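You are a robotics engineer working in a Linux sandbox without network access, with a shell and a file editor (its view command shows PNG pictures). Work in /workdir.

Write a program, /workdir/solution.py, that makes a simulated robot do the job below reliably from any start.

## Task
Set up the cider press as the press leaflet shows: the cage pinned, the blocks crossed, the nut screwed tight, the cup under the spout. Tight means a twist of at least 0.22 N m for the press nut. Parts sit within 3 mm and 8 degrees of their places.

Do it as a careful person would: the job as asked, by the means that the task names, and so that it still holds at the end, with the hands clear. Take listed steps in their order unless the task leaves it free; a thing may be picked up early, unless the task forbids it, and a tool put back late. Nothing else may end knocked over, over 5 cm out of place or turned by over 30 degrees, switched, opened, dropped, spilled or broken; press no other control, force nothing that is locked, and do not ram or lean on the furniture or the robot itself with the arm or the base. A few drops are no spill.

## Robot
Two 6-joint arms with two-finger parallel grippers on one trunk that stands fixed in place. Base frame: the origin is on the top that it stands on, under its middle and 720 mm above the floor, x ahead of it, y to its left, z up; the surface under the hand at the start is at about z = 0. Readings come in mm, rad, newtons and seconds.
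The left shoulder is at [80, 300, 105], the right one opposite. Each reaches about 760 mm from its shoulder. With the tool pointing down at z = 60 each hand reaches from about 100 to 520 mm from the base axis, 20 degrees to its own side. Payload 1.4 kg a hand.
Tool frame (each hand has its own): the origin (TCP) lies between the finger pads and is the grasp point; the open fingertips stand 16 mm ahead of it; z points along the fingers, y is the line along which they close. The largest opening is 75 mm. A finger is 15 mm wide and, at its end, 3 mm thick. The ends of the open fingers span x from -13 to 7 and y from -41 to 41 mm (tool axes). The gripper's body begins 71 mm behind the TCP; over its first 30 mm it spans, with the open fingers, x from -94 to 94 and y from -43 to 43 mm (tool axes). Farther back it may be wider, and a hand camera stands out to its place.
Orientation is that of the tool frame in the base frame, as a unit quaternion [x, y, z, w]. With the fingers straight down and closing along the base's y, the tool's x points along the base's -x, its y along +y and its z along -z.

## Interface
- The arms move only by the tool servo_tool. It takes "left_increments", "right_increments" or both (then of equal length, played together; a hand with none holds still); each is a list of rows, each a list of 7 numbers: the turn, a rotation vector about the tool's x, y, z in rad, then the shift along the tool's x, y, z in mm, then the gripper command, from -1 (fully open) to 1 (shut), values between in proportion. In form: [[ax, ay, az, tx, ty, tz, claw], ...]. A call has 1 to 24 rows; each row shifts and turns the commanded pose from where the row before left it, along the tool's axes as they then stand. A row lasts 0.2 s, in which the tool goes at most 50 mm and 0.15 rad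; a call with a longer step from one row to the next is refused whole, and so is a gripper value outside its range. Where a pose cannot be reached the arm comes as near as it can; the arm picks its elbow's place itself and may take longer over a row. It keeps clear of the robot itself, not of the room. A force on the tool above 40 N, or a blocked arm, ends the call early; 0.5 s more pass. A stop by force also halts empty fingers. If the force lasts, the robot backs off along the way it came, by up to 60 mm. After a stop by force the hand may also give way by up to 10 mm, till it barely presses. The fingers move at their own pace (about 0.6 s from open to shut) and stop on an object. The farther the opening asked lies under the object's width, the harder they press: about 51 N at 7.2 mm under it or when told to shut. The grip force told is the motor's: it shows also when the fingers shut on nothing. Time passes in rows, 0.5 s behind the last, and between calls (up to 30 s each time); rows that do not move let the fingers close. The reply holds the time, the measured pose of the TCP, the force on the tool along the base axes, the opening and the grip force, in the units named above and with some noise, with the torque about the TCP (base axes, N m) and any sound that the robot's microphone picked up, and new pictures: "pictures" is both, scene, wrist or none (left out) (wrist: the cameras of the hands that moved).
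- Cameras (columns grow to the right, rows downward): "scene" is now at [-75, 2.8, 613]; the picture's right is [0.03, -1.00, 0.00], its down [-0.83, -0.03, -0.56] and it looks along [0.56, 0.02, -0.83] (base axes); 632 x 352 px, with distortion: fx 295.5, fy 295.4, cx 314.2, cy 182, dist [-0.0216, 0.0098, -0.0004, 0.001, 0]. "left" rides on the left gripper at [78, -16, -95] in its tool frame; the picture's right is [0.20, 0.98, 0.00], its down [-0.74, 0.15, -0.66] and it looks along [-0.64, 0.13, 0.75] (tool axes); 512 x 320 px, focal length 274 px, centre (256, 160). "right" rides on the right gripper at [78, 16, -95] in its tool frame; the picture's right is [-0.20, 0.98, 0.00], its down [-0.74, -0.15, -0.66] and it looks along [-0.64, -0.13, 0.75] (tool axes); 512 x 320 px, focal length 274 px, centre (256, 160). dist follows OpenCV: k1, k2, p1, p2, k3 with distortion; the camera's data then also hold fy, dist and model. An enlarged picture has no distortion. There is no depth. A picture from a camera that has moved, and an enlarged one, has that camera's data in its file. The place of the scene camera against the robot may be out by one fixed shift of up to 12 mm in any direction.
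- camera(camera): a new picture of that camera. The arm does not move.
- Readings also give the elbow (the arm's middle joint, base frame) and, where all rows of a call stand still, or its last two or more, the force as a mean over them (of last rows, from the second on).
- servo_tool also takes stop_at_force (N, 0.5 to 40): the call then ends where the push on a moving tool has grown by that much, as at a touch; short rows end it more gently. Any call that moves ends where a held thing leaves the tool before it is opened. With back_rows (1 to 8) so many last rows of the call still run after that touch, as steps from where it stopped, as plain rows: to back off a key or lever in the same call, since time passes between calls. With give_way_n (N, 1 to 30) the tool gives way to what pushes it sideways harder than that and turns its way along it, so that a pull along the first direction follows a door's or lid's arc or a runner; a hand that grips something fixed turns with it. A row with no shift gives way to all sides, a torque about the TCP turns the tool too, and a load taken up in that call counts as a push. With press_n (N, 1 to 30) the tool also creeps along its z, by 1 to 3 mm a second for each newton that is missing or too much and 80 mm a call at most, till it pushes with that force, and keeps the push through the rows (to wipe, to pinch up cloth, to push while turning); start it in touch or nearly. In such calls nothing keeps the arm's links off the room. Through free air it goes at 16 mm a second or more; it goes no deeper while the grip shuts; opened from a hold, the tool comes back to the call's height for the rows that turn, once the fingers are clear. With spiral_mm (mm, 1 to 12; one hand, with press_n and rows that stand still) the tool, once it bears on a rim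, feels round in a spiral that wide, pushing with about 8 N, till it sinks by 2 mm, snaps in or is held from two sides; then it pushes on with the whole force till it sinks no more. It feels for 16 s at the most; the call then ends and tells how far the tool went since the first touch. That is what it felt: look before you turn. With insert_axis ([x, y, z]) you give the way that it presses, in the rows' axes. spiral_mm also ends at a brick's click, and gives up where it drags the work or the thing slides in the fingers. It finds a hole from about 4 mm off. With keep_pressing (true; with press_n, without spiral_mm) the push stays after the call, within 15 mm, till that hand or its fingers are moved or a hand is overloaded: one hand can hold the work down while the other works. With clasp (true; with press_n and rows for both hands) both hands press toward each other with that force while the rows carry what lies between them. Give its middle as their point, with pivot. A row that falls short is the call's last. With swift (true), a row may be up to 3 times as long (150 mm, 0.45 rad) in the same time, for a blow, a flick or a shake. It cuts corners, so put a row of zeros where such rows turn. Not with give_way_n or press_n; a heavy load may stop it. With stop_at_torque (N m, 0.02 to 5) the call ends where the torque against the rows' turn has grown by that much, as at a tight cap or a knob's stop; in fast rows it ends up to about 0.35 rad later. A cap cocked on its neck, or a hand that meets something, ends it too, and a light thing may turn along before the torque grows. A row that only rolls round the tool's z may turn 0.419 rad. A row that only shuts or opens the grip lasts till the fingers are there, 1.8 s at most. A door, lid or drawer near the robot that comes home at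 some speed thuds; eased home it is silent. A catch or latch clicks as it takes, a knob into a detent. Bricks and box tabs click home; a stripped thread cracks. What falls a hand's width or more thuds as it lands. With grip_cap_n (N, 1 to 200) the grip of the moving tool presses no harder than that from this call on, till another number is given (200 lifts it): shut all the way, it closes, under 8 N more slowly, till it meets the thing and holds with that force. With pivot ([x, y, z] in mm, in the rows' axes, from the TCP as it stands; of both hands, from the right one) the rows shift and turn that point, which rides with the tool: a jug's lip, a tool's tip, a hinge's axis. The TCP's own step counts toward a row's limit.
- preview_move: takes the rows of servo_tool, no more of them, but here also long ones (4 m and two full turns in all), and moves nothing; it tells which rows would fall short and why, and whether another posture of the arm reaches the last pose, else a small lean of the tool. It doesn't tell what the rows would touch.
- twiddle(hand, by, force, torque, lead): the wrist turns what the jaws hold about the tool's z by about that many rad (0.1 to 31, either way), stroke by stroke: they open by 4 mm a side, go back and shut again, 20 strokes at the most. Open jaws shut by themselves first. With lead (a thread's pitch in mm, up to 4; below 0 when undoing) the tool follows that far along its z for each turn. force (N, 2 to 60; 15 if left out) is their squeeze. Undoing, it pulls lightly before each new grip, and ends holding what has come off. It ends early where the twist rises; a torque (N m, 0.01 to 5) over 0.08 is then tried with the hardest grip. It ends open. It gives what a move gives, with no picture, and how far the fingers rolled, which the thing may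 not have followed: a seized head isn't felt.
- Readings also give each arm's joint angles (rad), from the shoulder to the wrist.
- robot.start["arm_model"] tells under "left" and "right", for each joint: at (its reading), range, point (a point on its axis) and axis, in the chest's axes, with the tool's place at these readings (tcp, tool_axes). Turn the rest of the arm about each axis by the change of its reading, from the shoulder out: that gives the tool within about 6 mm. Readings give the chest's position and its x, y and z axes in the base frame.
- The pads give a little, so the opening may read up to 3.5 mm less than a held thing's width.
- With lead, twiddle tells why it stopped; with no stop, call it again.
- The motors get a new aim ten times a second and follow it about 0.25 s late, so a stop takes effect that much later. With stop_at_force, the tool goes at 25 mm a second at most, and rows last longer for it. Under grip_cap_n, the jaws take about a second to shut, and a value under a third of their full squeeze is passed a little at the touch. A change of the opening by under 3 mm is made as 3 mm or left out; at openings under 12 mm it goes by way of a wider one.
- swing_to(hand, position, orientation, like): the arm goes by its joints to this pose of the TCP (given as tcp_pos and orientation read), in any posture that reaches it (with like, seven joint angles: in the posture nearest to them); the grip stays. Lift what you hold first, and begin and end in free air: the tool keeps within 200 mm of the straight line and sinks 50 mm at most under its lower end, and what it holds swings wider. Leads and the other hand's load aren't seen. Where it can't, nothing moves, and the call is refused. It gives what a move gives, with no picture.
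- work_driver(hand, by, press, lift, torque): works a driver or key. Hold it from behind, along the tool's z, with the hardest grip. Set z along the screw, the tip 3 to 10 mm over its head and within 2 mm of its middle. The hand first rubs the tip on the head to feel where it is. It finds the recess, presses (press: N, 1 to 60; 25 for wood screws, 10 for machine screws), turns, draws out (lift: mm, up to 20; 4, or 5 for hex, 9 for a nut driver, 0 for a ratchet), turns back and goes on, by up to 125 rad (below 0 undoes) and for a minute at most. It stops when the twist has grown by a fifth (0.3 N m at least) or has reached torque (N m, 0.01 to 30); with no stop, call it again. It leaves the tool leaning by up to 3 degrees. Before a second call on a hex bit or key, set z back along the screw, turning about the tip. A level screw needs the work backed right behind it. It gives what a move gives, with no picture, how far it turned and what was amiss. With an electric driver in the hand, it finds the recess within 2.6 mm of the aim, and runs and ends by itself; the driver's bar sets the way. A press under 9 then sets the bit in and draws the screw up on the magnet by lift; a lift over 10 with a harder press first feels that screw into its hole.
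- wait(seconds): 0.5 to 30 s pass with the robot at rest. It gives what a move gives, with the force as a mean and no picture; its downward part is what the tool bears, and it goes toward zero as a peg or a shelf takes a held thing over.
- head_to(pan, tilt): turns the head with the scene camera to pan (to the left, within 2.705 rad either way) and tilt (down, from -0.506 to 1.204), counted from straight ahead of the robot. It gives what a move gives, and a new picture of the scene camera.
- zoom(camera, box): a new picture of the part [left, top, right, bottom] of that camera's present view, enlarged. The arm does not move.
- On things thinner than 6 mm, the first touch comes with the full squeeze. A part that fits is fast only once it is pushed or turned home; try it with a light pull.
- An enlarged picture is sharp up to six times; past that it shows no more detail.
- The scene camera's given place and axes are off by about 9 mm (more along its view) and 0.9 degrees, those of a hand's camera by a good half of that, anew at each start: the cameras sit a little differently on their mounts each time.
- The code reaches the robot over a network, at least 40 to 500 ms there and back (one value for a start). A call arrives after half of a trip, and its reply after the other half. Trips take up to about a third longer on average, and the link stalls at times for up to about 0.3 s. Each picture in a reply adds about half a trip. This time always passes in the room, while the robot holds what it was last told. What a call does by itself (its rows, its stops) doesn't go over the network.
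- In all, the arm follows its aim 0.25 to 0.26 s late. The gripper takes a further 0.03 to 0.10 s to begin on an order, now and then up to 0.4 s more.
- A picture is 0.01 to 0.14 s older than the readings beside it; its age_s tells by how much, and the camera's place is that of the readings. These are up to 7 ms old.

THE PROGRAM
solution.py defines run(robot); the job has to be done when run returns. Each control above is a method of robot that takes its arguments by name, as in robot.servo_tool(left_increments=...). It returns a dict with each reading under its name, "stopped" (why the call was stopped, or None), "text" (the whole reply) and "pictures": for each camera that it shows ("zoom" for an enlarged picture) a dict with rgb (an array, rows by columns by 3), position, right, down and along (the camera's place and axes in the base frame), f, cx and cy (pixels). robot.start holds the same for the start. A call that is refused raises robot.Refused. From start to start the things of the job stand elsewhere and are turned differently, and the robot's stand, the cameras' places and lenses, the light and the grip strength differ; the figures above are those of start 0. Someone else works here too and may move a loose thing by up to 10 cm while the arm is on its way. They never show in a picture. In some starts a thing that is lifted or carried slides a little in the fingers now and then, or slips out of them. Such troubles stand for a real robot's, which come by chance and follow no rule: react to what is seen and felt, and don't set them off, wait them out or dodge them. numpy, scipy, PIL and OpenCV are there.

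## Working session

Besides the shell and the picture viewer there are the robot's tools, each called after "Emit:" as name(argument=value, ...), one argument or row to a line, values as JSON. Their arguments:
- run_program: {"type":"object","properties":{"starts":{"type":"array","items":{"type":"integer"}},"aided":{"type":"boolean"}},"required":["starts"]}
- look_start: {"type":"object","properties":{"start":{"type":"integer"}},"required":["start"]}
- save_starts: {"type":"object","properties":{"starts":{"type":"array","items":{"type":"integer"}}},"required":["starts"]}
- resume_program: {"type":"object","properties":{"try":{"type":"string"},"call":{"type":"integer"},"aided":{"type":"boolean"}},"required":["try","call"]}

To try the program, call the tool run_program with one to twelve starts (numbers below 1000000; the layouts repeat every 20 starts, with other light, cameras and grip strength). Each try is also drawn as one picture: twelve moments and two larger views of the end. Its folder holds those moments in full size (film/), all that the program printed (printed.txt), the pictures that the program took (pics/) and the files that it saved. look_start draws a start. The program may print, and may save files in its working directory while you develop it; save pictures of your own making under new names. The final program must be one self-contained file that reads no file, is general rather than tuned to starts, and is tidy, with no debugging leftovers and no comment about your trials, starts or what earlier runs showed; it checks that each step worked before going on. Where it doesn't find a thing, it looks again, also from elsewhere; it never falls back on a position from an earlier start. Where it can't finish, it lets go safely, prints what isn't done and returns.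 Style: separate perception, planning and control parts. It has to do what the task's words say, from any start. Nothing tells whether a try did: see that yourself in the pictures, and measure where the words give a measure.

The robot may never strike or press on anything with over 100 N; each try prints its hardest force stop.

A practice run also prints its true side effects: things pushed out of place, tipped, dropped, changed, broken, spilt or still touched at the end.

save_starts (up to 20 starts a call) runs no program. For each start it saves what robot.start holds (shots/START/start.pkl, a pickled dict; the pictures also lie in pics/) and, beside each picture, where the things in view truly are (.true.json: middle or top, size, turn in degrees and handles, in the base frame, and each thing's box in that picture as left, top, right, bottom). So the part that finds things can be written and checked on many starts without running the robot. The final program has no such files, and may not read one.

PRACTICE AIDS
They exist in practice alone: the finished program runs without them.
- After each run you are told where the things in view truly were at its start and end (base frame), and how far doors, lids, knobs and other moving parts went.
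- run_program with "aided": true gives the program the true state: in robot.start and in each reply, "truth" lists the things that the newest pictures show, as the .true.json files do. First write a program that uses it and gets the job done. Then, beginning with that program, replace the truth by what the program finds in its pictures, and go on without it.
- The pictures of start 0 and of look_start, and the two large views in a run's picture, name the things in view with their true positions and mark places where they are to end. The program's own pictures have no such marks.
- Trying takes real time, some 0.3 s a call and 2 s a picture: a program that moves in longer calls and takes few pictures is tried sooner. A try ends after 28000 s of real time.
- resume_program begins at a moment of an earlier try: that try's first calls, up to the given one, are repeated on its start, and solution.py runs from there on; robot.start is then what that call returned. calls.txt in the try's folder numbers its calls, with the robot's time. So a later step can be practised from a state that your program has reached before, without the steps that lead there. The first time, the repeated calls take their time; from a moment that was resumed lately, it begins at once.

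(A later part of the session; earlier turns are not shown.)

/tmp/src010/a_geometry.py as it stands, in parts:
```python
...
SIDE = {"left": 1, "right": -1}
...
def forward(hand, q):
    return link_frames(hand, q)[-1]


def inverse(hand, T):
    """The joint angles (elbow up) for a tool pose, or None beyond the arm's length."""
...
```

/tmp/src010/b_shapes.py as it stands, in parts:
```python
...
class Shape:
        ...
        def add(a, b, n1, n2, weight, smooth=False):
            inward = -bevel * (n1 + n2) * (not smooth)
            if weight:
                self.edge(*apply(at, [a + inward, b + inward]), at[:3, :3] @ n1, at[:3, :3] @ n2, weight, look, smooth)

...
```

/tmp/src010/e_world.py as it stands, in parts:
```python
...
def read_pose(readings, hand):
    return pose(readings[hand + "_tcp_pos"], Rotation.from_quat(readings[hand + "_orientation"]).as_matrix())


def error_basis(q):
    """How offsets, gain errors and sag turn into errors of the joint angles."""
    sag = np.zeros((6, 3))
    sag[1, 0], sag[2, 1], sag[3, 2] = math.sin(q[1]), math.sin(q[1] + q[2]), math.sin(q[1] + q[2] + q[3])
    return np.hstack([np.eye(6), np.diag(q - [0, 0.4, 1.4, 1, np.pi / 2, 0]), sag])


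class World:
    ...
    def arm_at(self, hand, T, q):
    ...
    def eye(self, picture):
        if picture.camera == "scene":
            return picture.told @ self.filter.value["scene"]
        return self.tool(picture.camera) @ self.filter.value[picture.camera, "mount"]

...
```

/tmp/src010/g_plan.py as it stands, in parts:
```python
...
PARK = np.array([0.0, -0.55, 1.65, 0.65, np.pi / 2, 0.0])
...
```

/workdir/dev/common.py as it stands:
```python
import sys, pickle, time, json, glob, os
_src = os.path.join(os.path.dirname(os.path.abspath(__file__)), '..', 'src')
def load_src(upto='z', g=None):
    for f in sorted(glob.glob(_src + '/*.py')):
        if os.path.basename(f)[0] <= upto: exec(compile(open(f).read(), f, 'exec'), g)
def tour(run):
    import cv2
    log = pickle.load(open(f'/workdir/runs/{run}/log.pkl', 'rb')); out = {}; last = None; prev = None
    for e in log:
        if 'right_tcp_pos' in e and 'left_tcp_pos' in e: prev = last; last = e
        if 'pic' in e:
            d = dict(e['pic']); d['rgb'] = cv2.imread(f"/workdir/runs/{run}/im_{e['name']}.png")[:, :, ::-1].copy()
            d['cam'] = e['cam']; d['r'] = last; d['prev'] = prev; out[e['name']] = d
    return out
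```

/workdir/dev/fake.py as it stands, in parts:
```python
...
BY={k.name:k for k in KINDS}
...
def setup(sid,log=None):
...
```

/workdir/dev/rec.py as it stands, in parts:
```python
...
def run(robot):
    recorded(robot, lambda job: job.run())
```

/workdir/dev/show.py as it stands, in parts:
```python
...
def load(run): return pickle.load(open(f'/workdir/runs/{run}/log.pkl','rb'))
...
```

```bash
cd /workdir; cat src/b_shapes.py | sed -n 1,432p
```

```text
# ======================================================================================
# Shapes: the edges that a camera sees of a thing, and the convex solids that it fills
# ======================================================================================

PLAIN, DARK, RED = 0, 1, 2  # how a face differs from what lies behind its outline


def spread_over(lengths, spacing):
    """Evenly spaced marks on a chain of edges: the edge of each and its share of that edge."""
    ends = np.cumsum(lengths)
    marks = np.arange(spacing / 2, lengths.sum() - 1e-6, spacing)
    k = np.searchsorted(ends, marks)
    return k, 1 - (ends[k] - marks) / lengths[k]


def levers(points):
    """How far the points reach from each axis."""
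    return np.sqrt(((points ** 2).sum(1)[:, None] - points ** 2).max(0))


class Solids:
    """Convex solids as arrays of corners and of face planes; each has a ball round it and a wanted slack."""

    def __init__(self, corners, planes, centres, radii, slack):
        self.corners, self.planes, self.centres, self.radii, self.slack = corners, planes, centres, radii, slack

    @staticmethod
    def padded(arrays, axis):
        size = max(a.shape[axis] for a in arrays)
        return [np.take(a, np.arange(size) % a.shape[axis], axis) for a in arrays]

    @staticmethod
    def around(clouds, slack):
        planes = [np.unique(ConvexHull(c).equations.round(4), axis=0) for c in clouds]
        centres = np.array([(c.min(0) + c.max(0)) / 2 for c in clouds])
        radii = np.array([np.linalg.norm(c - m, axis=1).max() for c, m in zip(clouds, centres)])
        return Solids(np.array(Solids.padded(clouds, 0)), np.array(Solids.padded(planes, 0)), centres, radii,
                      np.array(slack, float))

    @staticmethod
    def joined(parts):
        return Solids(np.vstack(Solids.padded([p.corners for p in parts], 1)),
                      np.vstack(Solids.padded([p.planes for p in parts], 1)), np.vstack([p.centres for p in parts]),
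                      np.hstack([p.radii for p in parts]), np.hstack([p.slack for p in parts]))

    def at(self, T):
        return Solids(apply(T, self.corners), self.planes @ inv(T), apply(T, self.centres), self.radii, self.slack)

    def gap_to(self, other, most=30.0):
        """A lower bound of the free distance between the two sets, less their slack; `most` at the most."""
        slack = self.slack[:, None] + other.slack
        apart = np.linalg.norm(self.centres[:, None] - other.centres, axis=-1) - self.radii[:, None] - other.radii
        i, k = np.nonzero(apart - slack < most)
        mine, theirs = self.planes[i], other.planes[k]
        gaps = ((theirs[..., :3] @ self.corners[i].transpose(0, 2, 1)).min(2) + theirs[..., 3]).max(1) - slack[i, k]
        near = gaps < most
        back = (mine[near, :, :3] @ other.corners[k[near]].transpose(0, 2, 1)).min(2) + mine[near, :, 3]
        return np.maximum(gaps[near], back.max(1) - slack[i, k][near]).min(initial=most)

    def hide(self, points, eye_at, margin=0.0):
        """Which points these solids, grown by the margin, hide from the eye."""
        rays = points - eye_at
        along = rays @ (self.centres - eye_at).T
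        length = (rays ** 2).sum(1)[:, None]
        share = np.clip(along / length, 0, 1)
        miss = ((self.centres - eye_at) ** 2).sum(1) - 2 * share * along + share ** 2 * length
        ray, solid = np.nonzero(miss < (self.radii + max(margin, 0)) ** 2)
        height = (self.planes[..., :3] @ eye_at + self.planes[..., 3] - margin)[solid]
        rate = (self.planes[solid, :, :3] @ rays[ray, :, None])[..., 0]
        cut = -height / np.where(abs(rate) < 1e-9, 1e-9, rate)
        enter, leave = np.where(rate < 0, cut, 0).max(1), np.where(rate >= 0, cut, 1).min(1)
        result = np.zeros(len(points), bool)
        result[ray[np.maximum(enter, 0) < np.minimum(leave, 1)]] = True
        return result

    def top_under(self, points):
        """The height of the highest solid under or over each point, and 0 where there is none."""
        side = self.planes[..., :2] @ points[:, :2].T + self.planes[..., 3:]
        rise = self.planes[..., 2:3]
        cut = -side / np.where(abs(rise) < 1e-6, 1e-6, rise)
        top, foot = np.where(rise > -1e-6, cut, np.inf).min(1), np.where(rise > -1e-6, -np.inf, cut).max(1)
        return np.where(top > foot, top, 0).max(0)


class Shape:
    def __init__(self):
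        self.rows, self.clouds, self.slack = [], [], []

    def edge(self, a, b, n1, n2, weight=1.0, look=PLAIN, smooth=False):
        """An edge between faces with these normals. A smooth one shows only as an outline."""
        self.rows.append([*a, *b, *unit(n1), *unit(n2), weight, look, smooth])

    def solid(self, corners, slack=0.0):
        self.clouds.append(np.array(corners, float))
        self.slack.append(slack)

    def brick(self, xs, ys, zs, slack=0.0):
        self.solid(list(itertools.product(xs, ys, zs)), slack)

    def cylinder(self, r, z0, z1, at=(0, 0), r1=None, slack=0.0):
        sides = 16 if r > 40 else 10
        self.solid([[at[0] + radius * math.cos(a), at[1] + radius * math.sin(a), z]
                    for a in np.arange(sides) * 2 * np.pi / sides for radius, z in ((r, z0), (r1 or r, z1))], slack)

    def prism(self, outline, z0, z1, at=np.eye(4), weights=(0.3, 1, 1), look=PLAIN, bevel=0.0, solid=True, skip=()):
        """An anticlockwise outline drawn up from z0 to z1; weights are for foot, upright and top edges."""
        P = np.array([[x, y, 0.0] for x, y in outline])
        sides = unit(np.cross(np.roll(P, -1, 0) - P, UP))

        def add(a, b, n1, n2, weight, smooth=False):
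            inward = -bevel * (n1 + n2) * (not smooth)
            if weight:
                self.edge(*apply(at, [a + inward, b + inward]), at[:3, :3] @ n1, at[:3, :3] @ n2, weight, look, smooth)

        for i in set(range(len(P))) - set(skip):
            a, b = P[i], P[(i + 1) % len(P)]
            add(a + z0 * UP, b + z0 * UP, sides[i], -UP, weights[0])
            add(a + z0 * UP, a + z1 * UP, sides[i - 1], sides[i], weights[1], sides[i - 1] @ sides[i] > 0.9)
            add(a + z1 * UP, b + z1 * UP, sides[i], UP, weights[2])
        if solid:
            self.solid(apply(at, np.vstack([P + z0 * UP, P + z1 * UP])))

    def box(self, x0, x1, y0, y1, z0, z1, **style):
        self.prism([(x0, y0), (x1, y0), (x1, y1), (x0, y1)], z0, z1, **style)

    def lathe(self, profile, at=(0, 0), look=PLAIN, arc=(0, 2 * np.pi), steps=32, outline=1.0):
        """The edges of a turned body. The profile (radius, z, weight of that rim) runs out, up and in again."""
        P = np.array(profile, float)
        angles = np.linspace(*arc, steps + 1)
        along = np.diff(P[:, :2], axis=0)
        normals = unit(np.stack([along[:, 1], -along[:, 0]], 1))
        half = (angles[1] - angles[0]) / 2

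        def turned(r, z, a):
            return np.array([r * math.cos(a), r * math.sin(a), z])

        centre = np.array([*at, 0.0])
        for a, b in zip(angles, angles[1:]):
            for i, (r, z, weight) in enumerate(P):
                if 0 < i < len(P) - 1 and weight:
                    mean = r * (1 + half ** 2 / 3)
                    self.edge(centre + turned(mean, z, a), centre + turned(mean, z, b),
                              turned(*normals[i - 1], a + half), turned(*normals[i], a + half), weight, look)
                if i < len(P) - 1 and outline and normals[i, 0] > 0.6 and abs(along[i, 1]) > 3.5:
                    self.edge(centre + turned(r, z, a), centre + turned(*P[i + 1, :2], a),
                              turned(*normals[i], a - half), turned(*normals[i], a + half), outline, look, True)

    def finish(self):
        self.rows = rows = np.array(self.rows, float).reshape(-1, 15)
        self.a, self.b, self.n1, self.n2 = (rows[:, i:i + 3] for i in (0, 3, 6, 9))
        self.weight, self.look, self.smooth = rows[:, 12], rows[:, 13].astype(int), rows[:, 14] > 0
        self.solids = Solids.around(self.clouds, self.slack)
        every = np.vstack(self.clouds)
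        self.hull = every[ConvexHull(every).vertices]
        self.centre = (every.min(0) + every.max(0)) / 2
        self.radius = np.linalg.norm(every - self.centre, axis=1).max()
        self.levers = levers(every - self.centre)
        k, share = spread_over(np.linalg.norm(self.b - self.a, axis=1), 4.0)
        self.skin = np.vstack([self.hull, self.a[k] + share[:, None] * (self.b - self.a)[k]])
        return self


class Group:
    """Several shapes, each at its pose, taken as one."""

    def __init__(self, members):
        self.a, self.b = (np.vstack([apply(T, getattr(s, end)) for s, T in members]) for end in "ab")
        self.n1, self.n2 = (np.vstack([getattr(s, n) @ T[:3, :3].T for s, T in members]) for n in ("n1", "n2"))
        self.weight, self.look, self.smooth = (np.hstack([getattr(s, name) for s, _ in members])
                                               for name in ("weight", "look", "smooth"))
        self.solids = Solids.joined([s.solids.at(T) for s, T in members])
        self.centre = self.a.mean(0)
        self.radius = np.linalg.norm(self.a - self.centre, axis=1).max()
        self.levers = levers(self.a - self.centre)


FLOOR, POMACE, SPINDLE_TOP = 50.5, 108.2, 209.0
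EYE_X, LOW_EYE, HIGH_EYE, PIN_SHAFT, KNOB_Y = 86.8, (40.7, 55.3), (57.2, 72.3), 39.1, 34.0
BOARD_TOP, TIP = 10.0, 16.0
PAD = np.array([1.0, 0.0, 12.0])  # the middle of the pads' grip, in tool axes


def spout_shape(s):
    for y in (9.1, -12):
        s.box(-125, -101, y, y + 2.9, 45.2, 58.5, look=RED, weights=(1, 1, 1), skip=(1,))
    s.box(-125, -101, -9.1, 9.1, 45.2, FLOOR, look=RED, weights=(1, 0, 1), skip=(0, 1, 2))
    return s.finish()


def press_shape():
    """The spindle is the z axis and the spout points along -x."""
    s = Shape()
    s.lathe([(0, 45, 0), (99.9, 45, 0.7), (101, 60.35, 0.7), (99.35, 63.1, 0.6), (95.9, 60.8, 0.5), (95.2, FLOOR, 0),
             (0, FLOOR, 0)], look=RED, arc=(-3.017, 3.017), steps=40)
    s.cylinder(98, 0, 50, r1=99)
    for a in np.radians(np.arange(-150, 151, 30)):
        s.solid([[r * math.cos(a + b), r * math.sin(a + b), z]
                 for b in (-0.25, 0.25) for r in (99.5, 101) for z in (50, 60.5)], slack=2)
    s.lathe([(90, FLOOR, 0), (63.2, FLOOR, 0.7), (63.2, 104, 1), (59.1, POMACE, 0.5), (0, POMACE, 0)], steps=40)
    s.cylinder(63.2, FLOOR, 104)
    s.cylinder(63.2, 104, POMACE, r1=59.1)
    s.lathe([(0, POMACE, 0), (5.6, POMACE, 0), (5.6, 203, 0), (3.85, SPINDLE_TOP, 1), (0, SPINDLE_TOP, 0)], steps=24)
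    s.cylinder(5.6, POMACE, 203, slack=1)
    s.cylinder(5.6, 203, SPINDLE_TOP, r1=3.85, slack=2)
    return spout_shape(s)


def eyes_shape(s, eye_foot, eye_top):
    for side in (1, -1):
        s.lathe([(0, eye_foot, 0), (8.14, eye_foot, 1), (8.14, eye_top, 1), (5.05, eye_top, 0.5), (4, eye_top - 1.5, 0)],
                at=(side * EYE_X, 0), look=DARK, steps=20)
        s.cylinder(8.14, eye_foot, eye_top, (side * EYE_X, 0))
        s.solid([[side * x, y, z] for x, y in ((77, 4), (74, 21), (92, 7), (85, 3)) for z in (eye_foot, eye_top)])
    return s.finish()


def half_shape(eye_foot, eye_top):
    """The cage's axis is the z axis, the staves stand at y > 0 and the eyes lie on the x axis."""
    s = Shape()
    for a in np.radians(np.arange(10, 180, 20)):
        s.box(65.25, 75.27, -9.84, 9.84, 0, 85, at=pose(R=rz(a)), weights=(0.3, 0.6, 1), bevel=0.3)
    angles = np.linspace(0.02, np.pi - 0.02, 19)
    rim = np.column_stack([np.cos(angles), np.sin(angles), 0 * angles])
    for foot, top in ((10, 23.5), (50, 63.6)):
        for a, b in zip(rim, rim[1:]):
            s.edge(76.7 * a + foot * UP, 76.7 * b + foot * UP, a + b, -UP, 1, DARK, True)
            s.edge(75.2 * a + top * UP, 75.2 * b + top * UP, a + b, 0.02 * UP - a - b, 1, DARK, True)
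        for a in np.radians(np.arange(20, 170, 20)):
            s.solid([[r * math.cos(a + b), r * math.sin(a + b), z]
                     for b in (-0.175, 0.175) for r in (75.5, 77.2) for z in (foot, top)])
    return eyes_shape(s, eye_foot, eye_top)


def pin_shape():
    s = Shape()
    s.lathe([(0, 53.3, 0), (8.5, 53.3, 1), (8.5, 68.45, 1), (7, 70, 1), (0, 70, 0)], steps=20)
    s.lathe([(0, PIN_SHAFT, 0), (6.65, PIN_SHAFT, 1), (6.65, 53.3, 0), (0, 53.3, 0)], steps=20)
    s.lathe([(0, 0, 0), (2, 0, 0.7), (3.16, 2.5, 0), (3.16, PIN_SHAFT, 0), (0, PIN_SHAFT, 0)], steps=20)
    s.cylinder(8.5, 53.3, 69.3)
    s.cylinder(6.65, PIN_SHAFT, 53.3)
    s.cylinder(3.16, 0, PIN_SHAFT, r1=3.2)
    return s.finish()


def lid_shape():
    """The straight side runs along the x axis; the knob stands at y > 0."""
    s = Shape()
    arc = [(62.46 * math.cos(a), 62.46 * math.sin(a)) for a in np.linspace(0.0152, np.pi - 0.0152, 21)]
    notch = [(-7.9, 0.95), (-7.9, 7.9), (7.9, 7.9), (7.9, 0.95)]
    s.prism(arc + notch, 0, 11.1, weights=(0.5, 1, 1), solid=False)
    for piece in (arc[:10] + notch[3:], arc[11:] + notch[:1], arc[9:12] + notch[1:3]):
        s.solid([[x, y, z] for x, y in piece for z in (0, 11.1)])
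    s.lathe([(20, 11.1, 0), (7.45, 11.1, 0.7), (7.45, 28.6, 1), (6.34, 31, 0.6), (0, 31, 0)], at=(0, KNOB_Y), steps=20)
    s.cylinder(7.45, 11.1, 29.2, (0, KNOB_Y))
    return s.finish()


def block_shape():
    s = Shape()
    s.box(-44, 44, -11, 11, 0, 22, weights=(0.5, 1, 1), bevel=0.3)
    return s.finish()


def plate_shape():
    s = Shape()
    s.box(-45, 45, -24, 24, 0, 12, weights=(0.7, 1, 1), bevel=0.3, look=RED)
    s.lathe([(20, 12, 0), (7, 12, 1), (7, 0, 0)], steps=20)
    return s.finish()


def washer_shape():
    s = Shape()
    s.lathe([(0, 0.4, 0), (17.44, 0.4, 0.6), (17.44, 9.7, 1), (7.3, 9.7, 1), (7.3, 0, 0)], steps=24)
    s.cylinder(17.6, 0, 10)
    return s.finish()


def nut_shape():
    """The wings lie along the x axis."""
    s = Shape()
    s.lathe([(0, 0.4, 0), (15.44, 0.4, 0.6), (15.44, 25.1, 1), (6, 25.1, 0.7), (6, 0, 0)], steps=24, look=DARK)
    s.cylinder(15.6, 0, 25.5)
    for a in (0, np.pi):
        s.box(15, 40, -4.8, 4.8, 11.25, 22.3, at=pose(R=rz(a)), weights=(1, 1, 1), look=DARK, bevel=0.3, skip=(3,))
    return s.finish()


def cup_shape():
    s = Shape()
    s.lathe([(0, 0.2, 0), (22.8, 0.2, 0.2), (26.1, 4.6, 0.4), (27.9, 38, 0.7), (25.1, 38, 1), (25, 3.3, 0.6), (0, 3.3, 0)],
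            steps=24, outline=0.6)
    s.cylinder(24, 0, 3)
    for a in np.arange(10) * np.pi / 5:
        s.solid([[r * math.cos(a + b), r * math.sin(a + b), z] for b in (-0.315, 0.315)
                 for r, z in ((25.9, 3), (26.6, 3), (26, 38), (28.2, 38))], slack=0.5)
    return s.finish()


def cage_board_shape():
    s = Shape()
    s.box(-124.5, 124.5, -149.5, 149.5, 0, BOARD_TOP, weights=(0.5, 0, 1))
    for at in PIN_HOLDERS:
        s.lathe([(20, BOARD_TOP, 0), (10.9, BOARD_TOP, 0.5), (10.9, 43.1, 1), (5, 44, 0)], at=at, steps=16)
        s.cylinder(10.9, BOARD_TOP, 43.5, at)
    return s.finish()


def block_board_shape():
    s = Shape()
    s.box(-139.5, 139.5, -134.5, 134.5, 0, BOARD_TOP, weights=(0.5, 0, 1))
    for y in (54.5, 114.5):
        s.box(83, 138.4, y - 3.8, y + 3.8, BOARD_TOP, 17, weights=(1, 2, 2))
    return s.finish()


def leaflet_shape():
    s = Shape()
    s.box(0, 1.5, -211, 211, 0, 302.5, at=pose([-96, 0, 3.6], ry(0.527)), weights=(1, 1, 1), solid=False)
    s.box(-94, 97.6, -211, 211, 0, 1.5, weights=(0, 0, 1))
    s.solid([[x, y, z] for x, z in ((-96, 3.6), (56, 265), (58, 263), (50, 3.6)) for y in (-211, 211)], slack=4)
    return s.finish()


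def finger_shape(side):
    """In tool axes, with the gripper shut. The sections are z, front x, inner y, outer y and back x."""
    s = Shape()
    sections = [(TIP, 6.7, 0.27, 2.83, -4), (2.4, 7.1, 0.17, 5.04, -16.1), (-11.8, 7.25, 1.05, 7.53, -29.1),
                (-32, 7.5, 2.28, 15.8, -47.5), (-46, 7.4, 3.1, 21.8, -60.1)]
    rings = [np.array([[front, side * inner, z], [front, side * outer, z], [back, side * outer, z], [back, side * inner, z]])
             for z, front, inner, outer, back in sections]
    for n, (A, B) in enumerate(zip(rings, rings[1:])):
        faces = [side * np.cross(B[k] - A[(k + 1) % 4], B[(k + 1) % 4] - A[k]) for k in range(4)]
        for k in range(4):
            s.edge(A[k], B[k], faces[k - 1], faces[k], 1, DARK, True)
            if n == 0:
                s.edge(A[k], A[(k + 1) % 4], faces[k], UP, 2, DARK, True)
        s.solid(np.vstack([A, B]), slack=(0, 0.5, 1.5, 2)[n])
    s.solid([[x, side * y, z] for x, z in ((7.5, -46), (7.5, -70), (-93, -70), (-93, -47), (-55, -38))
             for y in (3, 27)], slack=3)
    return s.finish()


def palm_solids(hand):
    """In tool axes: the finger rails, the motor, and the camera on its stalk."""
    s = Shape()
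    s.brick((-94, 8), (-45, 45), (-62, -90), slack=3)
    s.cylinder(30, -145, -90, (-44, 0), slack=4)
    s.brick((-20, 85), sorted((6 * SIDE[hand], -22 * SIDE[hand])), (-113, -128), slack=5)
    s.brick((74, 108), sorted((SIDE[hand], -33 * SIDE[hand])), (-97, -130), slack=5)
    return s.finish().solids


def link_solids():
    """The solids that ride with each of the first five joints, in that joint's frame."""
    links = [Shape() for _ in range(5)]
    links[0].brick((-38, 55), (-42, 42), (-60, 36), slack=5)
    links[1].brick((-26, 26), (-30, 30), (30, 200), slack=8)
    links[1].brick((-36, 36), (-46, 46), (185, 300), slack=8)
    links[2].brick((-88, 20), (-36, 36), (-30, 75), slack=8)
    links[2].brick((-84, -36), (-26, 26), (75, 210), slack=8)
    links[2].brick((-92, -28), (-38, 38), (200, 277), slack=8)
    links[3].brick((-85, 34), (-38, 38), (0, 104), slack=6)
    links[4].brick((-42, 42), (-33, 33), (-32, 30), slack=6)
    return [s.finish().solids for s in links]


def stand_solids():
    """The feet of both arms and the column of the head."""
    s = Shape()
    for y in (300, -300):
        s.brick((22, 98), (y - 101, y + 101), (0, 5), slack=2)
        s.brick((22, 98), (y - 40, y + 40), (0, 60), slack=4)
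    s.cylinder(50, 0, 20, slack=5)
    s.solid([[x + dx, y, z] for x, z in ((0, 0), (-110, 480)) for dx in (-45, 35) for y in (-40, 40)], slack=10)
    return s.finish().solids


PIN_HOLDERS = ((-94.5, -109.5), (-39.5, -109.5))
FINGERS = {side: finger_shape(side) for side in (1, -1)}
PALMS = {hand: palm_solids(hand) for hand in SIDE}
LINKS = link_solids()
STAND = stand_solids()


def fingers_shape(gap):
    return Group([(FINGERS[side], pose([0, side * gap / 2, 0])) for side in (1, -1)])


@functools.lru_cache(64)
def gripper_solids(hand, gap):
    return Solids.joined([fingers_shape(gap).solids, PALMS[hand]])


def arm_solids(hand, q):
    return Solids.joined([link.at(F) for link, F in zip(LINKS, link_frames(hand, q))])


class Kind:
    """A sort of thing.

    weight: in N, where it bends the arm; folds: how often it looks the same in a full turn (0: it is round);
    lean: how far it may tilt on a board's edge;
    falls: its directions that may point down after a fall; mark: the edges that tell it from a look-alike;
    colour: a test on its brightness, redness and yellowness against its surroundings;
    cell and contrast: how coarsely it is searched for.
    """

    def __init__(self, name, shape, weight=0.0, folds=1, count=1, lean=0.0, falls=(), mark=None, colour=None,
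                 cell=3.0, contrast=0.05):
        self.name, self.shape, self.weight, self.folds, self.count = name, shape, weight, folds, count
        self.lean, self.falls, self.mark, self.colour, self.cell, self.contrast = lean, falls, mark, colour, cell, contrast


HALF_FALLS = ((0, 1, 0), (0, -1, -0.1), (0, 0, 1))
PRESS = Kind("press", press_shape(), mark=spout_shape(Shape()))
LEAFLET = Kind("leaflet", leaflet_shape(), colour=lambda b, r, y: b - r - y > 0.3, cell=6.0, contrast=0.25)
LOW_HALF = Kind("low-eyed half", half_shape(*LOW_EYE), 1.8, lean=0.3, falls=HALF_FALLS, mark=eyes_shape(Shape(), *LOW_EYE))
HIGH_HALF = Kind("high-eyed half", half_shape(*HIGH_EYE), 1.8, lean=0.3, falls=HALF_FALLS, mark=eyes_shape(Shape(), *HIGH_EYE))
PIN = Kind("pin", pin_shape(), folds=0, count=2, falls=[(1, 0, -0.1)], colour=lambda b, r, y: math.hypot(r, y) > 0.15)
LID = Kind("lid", lid_shape(), count=2, lean=0.2, falls=[(0, -0.6, 0.8)])
BLOCK = Kind("block", block_shape(), folds=2, count=4, lean=0.26, falls=[(1, 0, 0)], colour=lambda b, r, y: abs(r) > 0.08)
PLATE = Kind("plate", plate_shape(), 3.8, folds=2, lean=0.3, colour=lambda b, r, y: r > 0.3)
WASHER = Kind("washer", washer_shape(), folds=0, lean=0.65, falls=[(1, 0, 0)], colour=lambda b, r, y: math.hypot(r, y) > 0.15)
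NUT = Kind("nut", nut_shape(), 1.7, folds=2, lean=0.5, falls=[(0, 1, 0), (0, 0, 1)], colour=lambda b, r, y: b < -0.25)
CUP = Kind("cup", cup_shape(), folds=0, lean=0.45, falls=[(1, 0, -0.05), (0, 0, 1)])
CAGE_BOARD = Kind("cage board", cage_board_shape())
BLOCK_BOARD = Kind("block board", block_board_shape())
HALVES, BOARDS = (HIGH_HALF, LOW_HALF), (CAGE_BOARD, BLOCK_BOARD)
PARTS = HALVES + (PLATE, NUT, CUP, BLOCK, LID, WASHER, PIN)
KINDS = (PRESS, LEAFLET) + PARTS + BOARDS
```

```bash
cd /workdir; cat dev/rec.py dev/fake.py dev/show.py; cat tmp/layouts.txt | cut -c1-260 | head -50
```

```text
# ---- practice add-on: watchdog + recorder
import signal, pickle, time, traceback
LOG = []; EVENTS = []; STATE = {'calls': 0, 'job': None, 'depth': 0}
class Recorder:
    def __init__(self, robot):
        self.robot, self.start, self.Refused = robot, robot.start, robot.Refused
        LOG.append(('start', {}, self.strip(robot.start)))
    def strip(self, r):
        e = {k: v for k, v in r.items() if k not in ('pictures', 'text')}
        e['pictures'] = {c: {k: v for k, v in p.items() if k != 'rgb'} for c, p in r.get('pictures', {}).items()}
        if r.get('stopped') or any(w in r.get('text', '') for w in ('sound', 'heard', 'microphone')): e['text'] = r.get('text')
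        return e
    def __getattr__(self, name):
        def call(**kw):
            STATE['calls'] += 1
            try: r = getattr(self.robot, name)(**kw)
            except self.Refused as e:
                LOG.append((name, kw, {'refused': str(e)})); raise
            LOG.append((name, kw, self.strip(r))); return r
        return call
def snapshot():
    w = STATE['job'].world
    return [(t.kind.name, w.pose(t), t.hand, t.lost, t.fitted, t.turns, t.fallen) for t in w.things]
def note(tag, **data):
    EVENTS.append(dict(tag=tag, call=STATE['calls'], **data))
def label_of(a):
    out = []
    for x in a:
        x = getattr(x, 'thing', x)
        out.append(x if isinstance(x, str) else str(getattr(x, 'name', None) or getattr(getattr(x, 'kind', None), 'name', '')))
    return ' '.join(filter(None, out))
def traced(cls, name):
    inner = getattr(cls, name)
    def outer(self, *a, **k):
        t = time.process_time(); label = label_of(a)
        if a and isinstance(a[0], Transfer): label += ' %s %.1f%s' % (a[0].hand, a[0].cost, ' via' * (a[0].spot is not None))
        note('>' + name, label=label)
        try: return inner(self, *a, **k)
        except Trouble as e: note('!' + name, label=str(e)); raise
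        finally: note('<' + name, label=label, cpu=time.process_time() - t)
    setattr(cls, name, outer)
def pack(x):
    w = STATE['job'].world
    if isinstance(x, Thing): return {'thing': w.things.index(x) if x in w.things else None}
    if isinstance(x, Picture): return {'picture': x.camera}
    return type(x)(map(pack, x)) if isinstance(x, (list, tuple)) else x
def logged(cls, name):
    inner = getattr(cls, name)
    def outer(self, *a, **k):
        top = not STATE['depth'] and STATE['job']
        if top: e = dict(tag='op', op=name, args=pack(a), kw=k, before=snapshot(), fallen=[x.name for x in STATE['job'].watcher.fallen])
        STATE['depth'] += 1
        try: r = inner(self, *a, **k)
        finally: STATE['depth'] -= 1
        if top:
            w = STATE['job'].world
            EVENTS.append(dict(e, call=STATE['calls'], after=snapshot(), result=pack(r), tools={h: w.tool(h) for h in SIDE},
                               eye=next((w.eye(x) for x in a if isinstance(x, Picture)), w.eye(Picture(self.scene, 'scene')) if name == 'survey' else None)))
        return r
    setattr(cls, name, outer)
def recorded(robot, main, limit=6300):
    def boom(*a): raise RuntimeError('watchdog')
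    signal.signal(signal.SIGALRM, boom); signal.alarm(limit)
    for name in ('begin', 'do', 'recover', 'look_for', 'look_again', 'screw', 'adjust', 'review', 'make_room', 'leave'): traced(Job, name)
    for name in ('take', 'lower', 'let_go', 'drag', 'stir', 'stroke', 'set_down', 'withdraw'): traced(Skills, name)
    for name in ('observe', 'calibrate', 'survey', 'search', 'find_turn'): logged(Watcher, name)
    for name in ('turn_frame', 'attach', 'detach', 'jolt', 'loosen'): logged(World, name)
    try:
        STATE['job'] = job = Job(Recorder(robot)); main(job)
    except Exception: print(traceback.format_exc()[-700:])
    signal.alarm(0)
    pickle.dump((LOG, EVENTS), open('log.pkl', 'wb'))
def start_id(robot):
    return {295.5: 0, 276.4: 1, 238.8: 2, 282.9: 3, 229.6: 4, 272.0: 5, 234.1: 6, 251.2: 7, 238.6: 8, 248.5: 9, 271.7: 10, 229.5: 11, 240.0: 12, 230.0: 13, 253.5: 14, 244.6: 15, 296.8: 16, 221.0: 17, 282.1: 18, 275.8: 19}.get(round(robot.start['pictures']['scene']['f'], 1), -1)
def run(robot):
    recorded(robot, lambda job: job.run())
"""fake.py starts..: runs the job on a kinematic stand-in, where the estimate is the truth"""
import sys; sys.path.insert(0,'/workdir/dev')
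from common import *
load_src('z', globals())
np.set_printoptions(precision=2, suppress=True, linewidth=170)
BY={k.name:k for k in KINDS}
class Refused(Exception): pass
class Fake:
    Refused=Refused
    def __init__(s,sid):
        s.start=pickle.load(open(f'/workdir/shots/{sid}/start.pkl','rb')); s.T={h:read_pose(s.start,h) for h in SIDE}; s.gap={h:75. for h in SIDE}; s.clock=0; s.width=0; s.calls=0; s.pics=0; s.torque=lambda:0
    def servo_tool(s,left_increments=None,right_increments=None,**kw):
        for h,rows in (('left',left_increments),('right',right_increments)):
            if not rows: continue
            assert 1<=len(rows)<=24,len(rows)
            for r in rows:
                assert norm(r[:3])<=0.15 and norm(r[3:6])<=50,r
                s.T[h]=moved(s.T[h],np.array(r[3:6]+r[:3])); q=inverse(h,s.T[h]); assert joint_room(q)>-0.01,(h,q)
                s.gap[h]=max(37.5*(1-r[6]),s.width if r[6]==1 else 0)
            s.clock+=0.2*len(rows)
        s.clock+=0.65; s.calls+=1; out={'stopped':None,'clock':s.clock}
        for h in SIDE:
            T=s.T[h]
            for _ in range(4): T=T@inv(braced(h,T,*s.J.arms.borne[h]))@s.T[h]
            out.update({h+'_tcp_pos':T[:3,3],h+'_orientation':Rotation.from_matrix(T[:3,:3]).as_quat(),h+'_finger_gap':s.gap[h],h+'_joint angles':np.insert(inverse(h,T),2,0),h+'_wrist_torque':[0,0,s.torque()],h+'_ft_force':[0,0,0]})
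        return out
def seat(W,t):
    pts=apply(W.pose(t),t.shape.skin); W.filter.value[t]=shifted(W.pose(t),-UP*(pts[:,2]-W.ground(pts).clip(max=17 if t.kind is PLATE else 10)).min())
def setup(sid,log=None):
    R=Fake(sid); J=R.J=Job(R); W=J.world; V=J.watcher; log=[] if log is None else log
    for n,T in pickle.load(open(f'/workdir/tmp/L{sid}.pkl','rb')): W.add(BY[n],T)
    for t in W.things:
        if t.kind in PARTS: seat(W,t)
    V.unseen=V.unseen[:0]
    def pic(*a): R.pics+=1; R.clock+=0.5; return True
    def observe(p,focus=(),most=0): W.filter.cov*=0.3; return list(focus)
    V.survey=V.search_fall=V.aim_head=V.hand_picture=V.scene_picture=V.table_picture=V.find_turn=pic; V.calibrate=lambda p:0; V.observe=observe
    g=J.arms.shut
    def shut(hand,thing,grip,sq): R.width=grip.width; g(hand,thing,grip,sq)
    J.arms.shut=shut; u=J.arms.set_gap
    def set_gap(hand,gap):
        if gap: R.width=0
        u(hand,gap)
    J.arms.set_gap=set_gap; tk=J.skills.take
    def take(p):
        if p.spot is not None or p.cost>2.5: log.append('%s:%s%.1f%s'%(p.thing.kind.name[:4],p.hand[0],p.cost,'' if p.spot is None else ' via'))
        tk(p)
    J.skills.take=take; st=J.planner.stroke; si=J.planner.stir
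    def stroke(n): r=st(n); log.append('%s%.0f'%(r[0][0],np.degrees(r[3]))); return r
    def stir(n): r=si(n); log.append('stir %s%.2f'%(r[0][0],math.acos(-r[1][2,2]))); return r
    J.planner.stroke,J.planner.stir=stroke,stir; vw=J.planner.view
    def view(h,p,d=330.): q=vw(h,p,d); log.append('v'+h[0]+'-'*(q is None)); return q
    J.planner.view=view
    R.torque=lambda: 0.8*any(t.turns and W.pose(t)[2,3]<W.pose(J.press())[2,3]+NUT_SEAT for t in W.things)
    return R,J
if __name__=='__main__':
    MOST_TROUBLES=3
    for sid in map(int,sys.argv[1:]):
        log=[]; R,J=setup(sid,log); t=time.process_time(); J.run(); print(sid,'clock %.0f calls %d pics %d cpu %.0f'%(R.clock,R.calls,R.pics,time.process_time()-t),' '.join(log),flush=True)
"""show.py RUN [from to]: lists the calls and events of a recorded try"""
import sys; sys.path.insert(0,'/workdir/dev')
from common import *
load_src('z', globals())
from dims import KINDS as TK
np.set_printoptions(precision=1, suppress=True, linewidth=170)
TRUE={'low-eyed cage half':LOW_HALF,'high-eyed cage half':HIGH_HALF,'locking pin':PIN,'half-moon lid':LID,'pressing block':BLOCK,'thrust plate':PLATE,'thrust washer':WASHER,'tasting cup':CUP,'press nut':NUT,'cider press':PRESS}
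CENTRE={k.name:np.array(TK[n][1],float) for n,k in TRUE.items() if n in TK}
CENTRE.update({'press':np.array([-12.0,0,104.5]),'nut':np.array([0,0,13.]),'cup':np.array([0,0,19.]),'pin':np.array([0,0,35.]),'washer':np.array([0,0,5.]),'plate':np.array([0,0,6.]),'block':np.array([0,0,11.])})
BY={k.name:k for k in KINDS}; NAME={k.name:n for n,k in TRUE.items()}
def true_of(truth,kind,c):
    ts=[t for t in truth if t['name']==NAME.get(kind)]
    return min(ts,key=lambda t:norm(np.array(t['centre'])-c),default=None)
def load(run): return pickle.load(open(f'/workdir/runs/{run}/log.pkl','rb'))
def v(x,d=0): return '('+' '.join('%.*f'%(d,a) for a in x)+')'
def line(i,c):
    name,kw,r=c; s='%3d'%i+(' '+name[:6] if name!='servo_tool' else '')
    for h in SIDE:
        if h+'_increments' in kw and 'refused' not in r:
            R=np.array(kw[h+'_increments']); s+=' t%.0f %s n%d d%.1f %s F%s g%.1f'%(r['clock'],h[0],len(R),norm(R[:,3:6].sum(0)),v(r[h+'_tcp_pos'],1),v(r[h+'_ft_force']),r[h+'_finger_gap'])
            if os.environ.get('TQ'): s+=' M%s a%.3f'%(v(r[h+'_wrist_torque'],2),heading(read_pose(r,h)))
    s+=''.join(' %s=%s'%(k[:9],x) for k,x in kw.items() if 'incr' not in k and k not in('box','camera'))
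    if r.get('stopped'): s+=' STOP '+r['stopped'][:90]
    if 'refused' in r: s+=' REFUSED '+r['refused']
    if r.get('text'): s+=' '.join(l for l in r['text'].split('\n') if 'sound' in l or 'heard' in l)[:100]
    return s
def seen(e,r):
    out=[]
    if e['op']=='observe' and len(e['args'])>1 and len(e['args'][1])<8:
        for f in e['args'][1]:
            if f['thing'] is None: continue
            n,T,h,lost=e['after'][f['thing']][:4]; c=apply(T,CENTRE[n]); tr=true_of(r.get('truth',[]),n,c)
            out.append('%s%s%s%s %s'%(n[:4],'*'*bool(h),'' if f in e['result'] else '?','L'*bool(lost),v(c-tr['centre'],1)+(' t%.0f/%d'%(np.degrees(tilt(T)),tr['tilt']) if tr['tilt'] or tilt(T)>0.03 else '') if tr else '@'+v(c)))
    return ' '.join(out)
if __name__=='__main__':
    LOG,EV=load(sys.argv[1]); a,b=(int(x) for x in sys.argv[2:4]) if len(sys.argv)>3 else (0,-1)
    for i,c in enumerate(LOG):
        es=[e for e in EV if e['call']==i]
        if a<=i<=b: print(line(i,c),' '.join(seen(e,c[2]) for e in es if e['tag']=='op'))
        for e in es:
            if (e['tag'][0]=='!' and not any(o['tag'][0]=='!' for o in es[:es.index(e)]) or e['tag'][0]=='>' and (b>0 or e['tag'] not in('>let_go','>withdraw'))) and (b<0 or a<=i<=b):
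                print(('\n' if e['tag']=='>do' and b<0 else ' ')+'%d%s'%(i,e['tag']),e.get('label','').replace('the ','') if e['tag']!='>lower' else '',end='' if b<0 else '\n')
    print()
-- 0
   cage board [281.0, 328.0, 22.0] [300.0, 250.0, 44.0] -89.0 0 [0.0, 44.0] 
   half-moon lid [153.0, -481.0, 26.0] [125.0, 61.0, 31.0] 26.0 0 [10.0, 41.0] 
   half-moon lid [327.0, -427.0, 26.0] [125.0, 61.0, 31.0] -88.0 0 [10.0, 41.0] 
   high-eyed cage half [301.0, 314.0, 53.0] [84.0, 190.0, 85.0] -89.0 0 [10.0, 95.0] 
   locking pin [188.0, 216.0, 45.0] [17.0, 17.0, 70.0] -89.0 0 [10.0, 80.0] 
   locking pin [243.0, 217.0, 45.0] [17.0, 17.0, 70.0] -89.0 0 [10.0, 80.0] 
   low-eyed cage half [358.0, 504.0, 49.0] [84.0, 190.0, 85.0] -34.0 7 [-5.0, 104.0] 
   press leaflet [545.0, -390.0, 133.0] [420.0, 193.0, 265.0] -90.0 0 [0.0, 265.0] 
   press nut [482.0, -119.0, 13.0] [80.0, 32.0, 26.0] -110.0 0 [0.0, 26.0] 
   pressing block [223.0, -289.0, 21.0] [88.0, 22.0, 22.0] -88.0 0 [10.0, 32.0] 
   pressing block [275.0, -288.0, 21.0] [88.0, 22.0, 22.0] -88.0 0 [10.0, 32.0] 
   pressing block [327.0, -286.0, 21.0] [88.0, 22.0, 22.0] -88.0 0 [10.0, 32.0] 
   pressing block [409.0, -103.0, 11.0] [88.0, 22.0, 22.0] 102.0 0 [0.0, 22.0] 
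   tasting cup [504.0, 74.0, 19.0] [56.0, 53.0, 38.0] -32.0 0 [0.0, 38.0] 
   thrust plate [396.0, -284.0, 23.0] [48.0, 90.0, 12.0] 2.0 0 [17.0, 29.0] 
   thrust washer [133.0, 113.0, 5.0] [36.0, 36.0, 10.0] 117.0 0 [0.0, 10.0] 
-- 1
   cage board [335.0, 272.0, 22.0] [300.0, 250.0, 44.0] -88.0 0 [0.0, 44.0] 
   cider press [280.0, -155.0, 104.0] [202.0, 226.0, 209.0] -90.0 0 [0.0, 209.0] 
   half-moon lid [286.0, -493.0, 26.0] [125.0, 61.0, 31.0] -87.0 0 [10.0, 41.0] 
   half-moon lid [381.0, -488.0, 26.0] [125.0, 61.0, 31.0] -87.0 0 [10.0, 41.0] 
   high-eyed cage half [355.0, 259.0, 53.0] [84.0, 190.0, 85.0] -88.0 0 [10.0, 95.0] 
   locking pin [244.0, 159.0, 45.0] [17.0, 17.0, 70.0] -88.0 0 [10.0, 80.0] 
   locking pin [299.0, 161.0, 45.0] [17.0, 17.0, 70.0] -88.0 0 [10.0, 80.0] 
   low-eyed cage half [314.0, 427.0, 52.0] [84.0, 190.0, 85.0] -64.0 14 [-8.0, 113.0] 
   press nut [549.0, -174.0, 13.0] [80.0, 32.0, 26.0] 91.0 0 [0.0, 26.0] 
   pressing block [176.0, -449.0, 17.0] [88.0, 22.0, 22.0] -141.0 9 [0.0, 34.0] 
   pressing block [274.0, -352.0, 21.0] [88.0, 22.0, 22.0] -87.0 0 [10.0, 32.0] 
   pressing block [326.0, -349.0, 21.0] [88.0, 22.0, 22.0] -87.0 0 [10.0, 32.0] 
   pressing block [378.0, -346.0, 21.0] [88.0, 22.0, 22.0] -87.0 0 [10.0, 32.0] 
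   tasting cup [430.0, 134.0, 29.0] [56.0, 53.0, 38.0] -21.0 0 [10.0, 48.0] 
   thrust plate [447.0, -343.0, 23.0] [48.0, 90.0, 12.0] 3.0 0 [17.0, 29.0] 
   thrust washer [161.0, 85.0, 5.0] [36.0, 36.0, 10.0] -124.0 0 [0.0, 10.0] 
-- 2
   block board [348.0, -415.0, 9.0] [270.0, 280.0, 17.0] -88.0 0 [0.0, 17.0] 
   cage board [346.0, 265.0, 22.0] [300.0, 250.0, 44.0] -85.0 0 [0.0, 44.0] 
   half-moon lid [249.0, -528.0, 26.0] [125.0, 61.0, 31.0] -153.0 0 [10.0, 41.0] 
   half-moon lid [386.0, -469.0, 26.0] [125.0, 61.0, 31.0] -88.0 0 [10.0, 41.0] 
   high-eyed cage half [367.0, 253.0, 53.0] [84.0, 190.0, 85.0] -85.0 0 [10.0, 95.0] 
   locking pin [260.0, 148.0, 45.0] [17.0, 17.0, 70.0] -85.0 0 [10.0, 80.0] 
   locking pin [315.0, 152.0, 45.0] [17.0, 17.0, 70.0] -85.0 0 [10.0, 80.0] 
   low-eyed cage half [408.0, 371.0, 53.0] [84.0, 190.0, 85.0] 91.0 0 [10.0, 95.0] 
   press nut [465.0, -460.0, 23.0] [80.0, 32.0, 26.0] -88.0 0 [10.0, 36.0] 
   pressing block [230.0, -334.0, 21.0] [88.0, 22.0, 22.0] -88.0 0 [10.0, 32.0] 
   pressing block [334.0, -330.0, 21.0] [88.0, 22.0, 22.0] -88.0 0 [10.0, 32.0] 
   pressing block [386.0, -328.0, 21.0] [88.0, 22.0, 22.0] -88.0 0 [10.0, 32.0] 
   pressing block [463.0, -170.0, 11.0] [88.0, 22.0, 22.0] 80.0 0 [0.0, 22.0] 
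   tasting cup [530.0, 14.0, 19.0] [56.0, 53.0, 38.0] -16.0 0 [0.0, 38.0] 
   thrust plate [569.0, -169.0, 6.0] [48.0, 90.0, 12.0] -74.0 0 [0.0, 12.0] 
```

```bash
cd /workdir; export OMP_NUM_THREADS=1 OPENBLAS_NUM_THREADS=1; cat > dev/state.py <<'E'
"""state(run, call): the job's estimate at a logged moment, on the kinematic stand-in"""
import sys; sys.path.insert(0,'/workdir/dev')
exec(open('/workdir/dev/fake.py').read().split("if __name__")[0])
def state(run,call):
    LOG,EV=pickle.load(open(f'/workdir/runs/{run}/log.pkl','rb')); sid=int(run.split('start')[1])%20
    R,J=setup(sid); W=J.world; W.things=[]
    ops=[e for e in EV if e['tag']=='op' and e['call']<=call]; e=ops[-1]
    for n,T,h,lost,fitted,tn,fallen in e['after']:
        t=W.add(BY[n],T); t.lost,t.fitted,t.turns=lost,fitted,tn
    for h in SIDE:
        if 'joints' in e: W.filter.value[h,'joints']=e['joints'][h]; continue
        A,b=[],[]
        for o in ops[-120:]:
            r=next(c[2] for c in LOG[o['call']::-1] if h+'_tcp_pos' in c[2]); q=inverse(h,read_pose(r,h)); q2=inverse(h,o['tools'][h])
            if q is not None and q2 is not None: A.append(error_basis(q)); b.append(q2-q)
        A=np.vstack(A); b=np.hstack(b); W.filter.value[h,'joints']=np.linalg.solve(A.T@A+0.3*np.eye(15),A.T@b)
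    for h in SIDE: R.T[h]=forward(h,PARK); W.arm_at(h,R.T[h],PARK)
    W.filter.cov*=1e-4
    return R,J,LOG,EV
E
python3 dev/show.py 010_start22 | tail -5 | cut -c1-900; python3 dev/show.py 010_start28 | tail -5 | cut -c1-900; cat dev/plan2.py
```

```text
492>do thrust plate 492>look_again plate 492>look_for plate 499!do no plate is found within reach 499>recover 
506>do thrust plate 506>look_again plate 506>look_for plate 513!do no plate is found within reach 513>recover 
520>do thrust plate 520>look_again plate 520>look_for plate 527!do no plate is found within reach 527>recover 
534>do thrust plate 534>look_again plate 534>look_for plate 541!do no plate is found within reach 541>recover 
548>do thrust plate 548>look_again plate 548>look_for plate 555!do no plate is found within reach 555>recover  562>leave 
533>do washer 533>look_again washer 533>look_for washer 540!do no washer is found within reach 540>recover 
547>do washer 547>look_again washer 547>look_for washer 554!do no washer is found within reach 554>recover 
561>do thrust plate 561>take plate right 0.8 570>lower 
592>do washer 592>look_again washer 592>look_for washer 600!do no washer is found within reach 600>recover 
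607>do washer 607>look_again washer 607>look_for washer 614!do no washer is found within reach 614>recover  621>leave 
"""plan2.py starts..: plans every step (teleporting the parts) and tells what limits those without a plan"""
from fake import *
from collections import Counter
def why(site,hand,grip,T,W):
    tool,near=T@grip.tool,near_pose(T,grip); wide=grip.opening(site.room); out=[]
    O=[(t.kind.name[:5],W.solids(t)) for t in W.things if t is not site.thing]+[('room',ROOM)]
    for nm,spot,gap,w in [('grip',tool,wide,0)]+[('way',shifted(tool,s),round(grip.width),0) for s in site.way]+[('near',near,wide,2)]:
        q=inverse(hand,spot)
        if q is None: out.append((-9,nm+':reach')); continue
        F=link_frames(hand,q); L=[l.at(f) for l,f in zip(LINKS,F)]; G=gripper_solids(hand,gap).at(F[-1])
        for n,p in (('fing',fingers_shape(gap).solids.at(F[-1])),('palm',PALMS[hand].at(F[-1])),('arm',Solids.joined(L[1:]))):
            out+=[(p.gap_to(o)+2.5*('cage' in m or 'block' in m and o.radii.max()>100)-w,f'{nm}:{n}-{m}') for m,o in O]
        out+=[(G.gap_to(L[2])-2-w,nm+':self'),(G.gap_to(Solids.joined(L[:2]))+6-w,nm+':self01')]
    out+=[(gripper_solids(hand,wide).at(s).gap_to(site.thing.shape.solids.at(T),8)+1.5,'own') for s in (tool,near)]
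    return min(out)
def limits(site,W,P):
    res=[]
    for hand,grip in P.choices(site.thing):
        for c,i in site.reach(hand,grip)[:24]: res.append((site.clearance(hand,grip,site.poses[i]),hand,grip,i))
    res.sort(key=lambda r:-r[0]); rs=[(why(site,h,g,site.poses[i],W),h) for r,h,g,i in res[:25]]; rs.sort(key=lambda r:-r[0][0])
    return 'reach %d, ok %s, best %s'%(len(res),dict(Counter(r[1][0] for r in res if r[0]>-1)),['%s %.0f %s'%(h[0],*w) for w,h in rs[:3]])
def check(J,verbose=True):
    W,P=J.world,J.planner; line=[]; bad=[]
    def take(p): line.append('EARLY %s(%s%.1f)'%(p.thing.kind.name[:4],p.hand[0],p.cost)); W.filter.value[p.thing]=p.spot
    def drag(t,hand,tool,shift):
        line.append('DRAG %s %s%s'%(t.kind.name[:4],hand[0],shift[:2].round())); T=W.pose(t); W.filter.value[t]=pose(T[:3,3]+shift,rz(heading(T))); seat(W,t)
    J.skills.take,J.skills.put,J.skills.drag=take,lambda *a,**k:0,drag; t0=time.process_time(); J.make_room(); line.append('{%.0fs}'%(time.process_time()-t0))
    for st in J.steps:
        t0=time.process_time()
        for n in range(3):
            plan=J.plan(st)
            if not plan: J.pull_near(st.kind); plan=J.plan(st)
            if not plan or plan.spot is None: break
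            line.append('%s via(%s%.1f)'%(st.kind.name[:4],plan.hand[0],plan.cost)); W.filter.value[plan.thing]=plan.spot
        placed=[J.occupant(s) for s in J.steps]; loose=[t for t in W.of_kind(st.kind) if t not in placed]
        if not loose: line.append('(no %s)'%st.kind.name); loose=[W.add(st.kind,np.eye(4))]; plan=None
        elif not plan or plan.spot is not None:
            bad.append((st.name,loose[0]))
            if verbose:
                th=loose[0]; print('   NO PLAN',st.name,W.centre(th).round(),'tilt %.0f'%np.degrees(tilt(W.pose(th))))
                print('      pick',limits(P.pick_site(th),W,P)); print('      place',limits(J.site(st,th),W,P))
        elif plan.cost>2.5: line.append('%s %s%.1f'%(st.kind.name[:4],plan.hand[0],plan.cost))
        if time.process_time()-t0>12: line.append('[%.0fs]'%(time.process_time()-t0))
        W.filter.value[plan.thing if plan else loose[0]]=J.goal(st)
    return line,bad
if __name__=='__main__':
    for sid in map(int,sys.argv[1:]):
        R,J=setup(sid); line,bad=check(J); print(sid,' '.join(line),flush=True)
```

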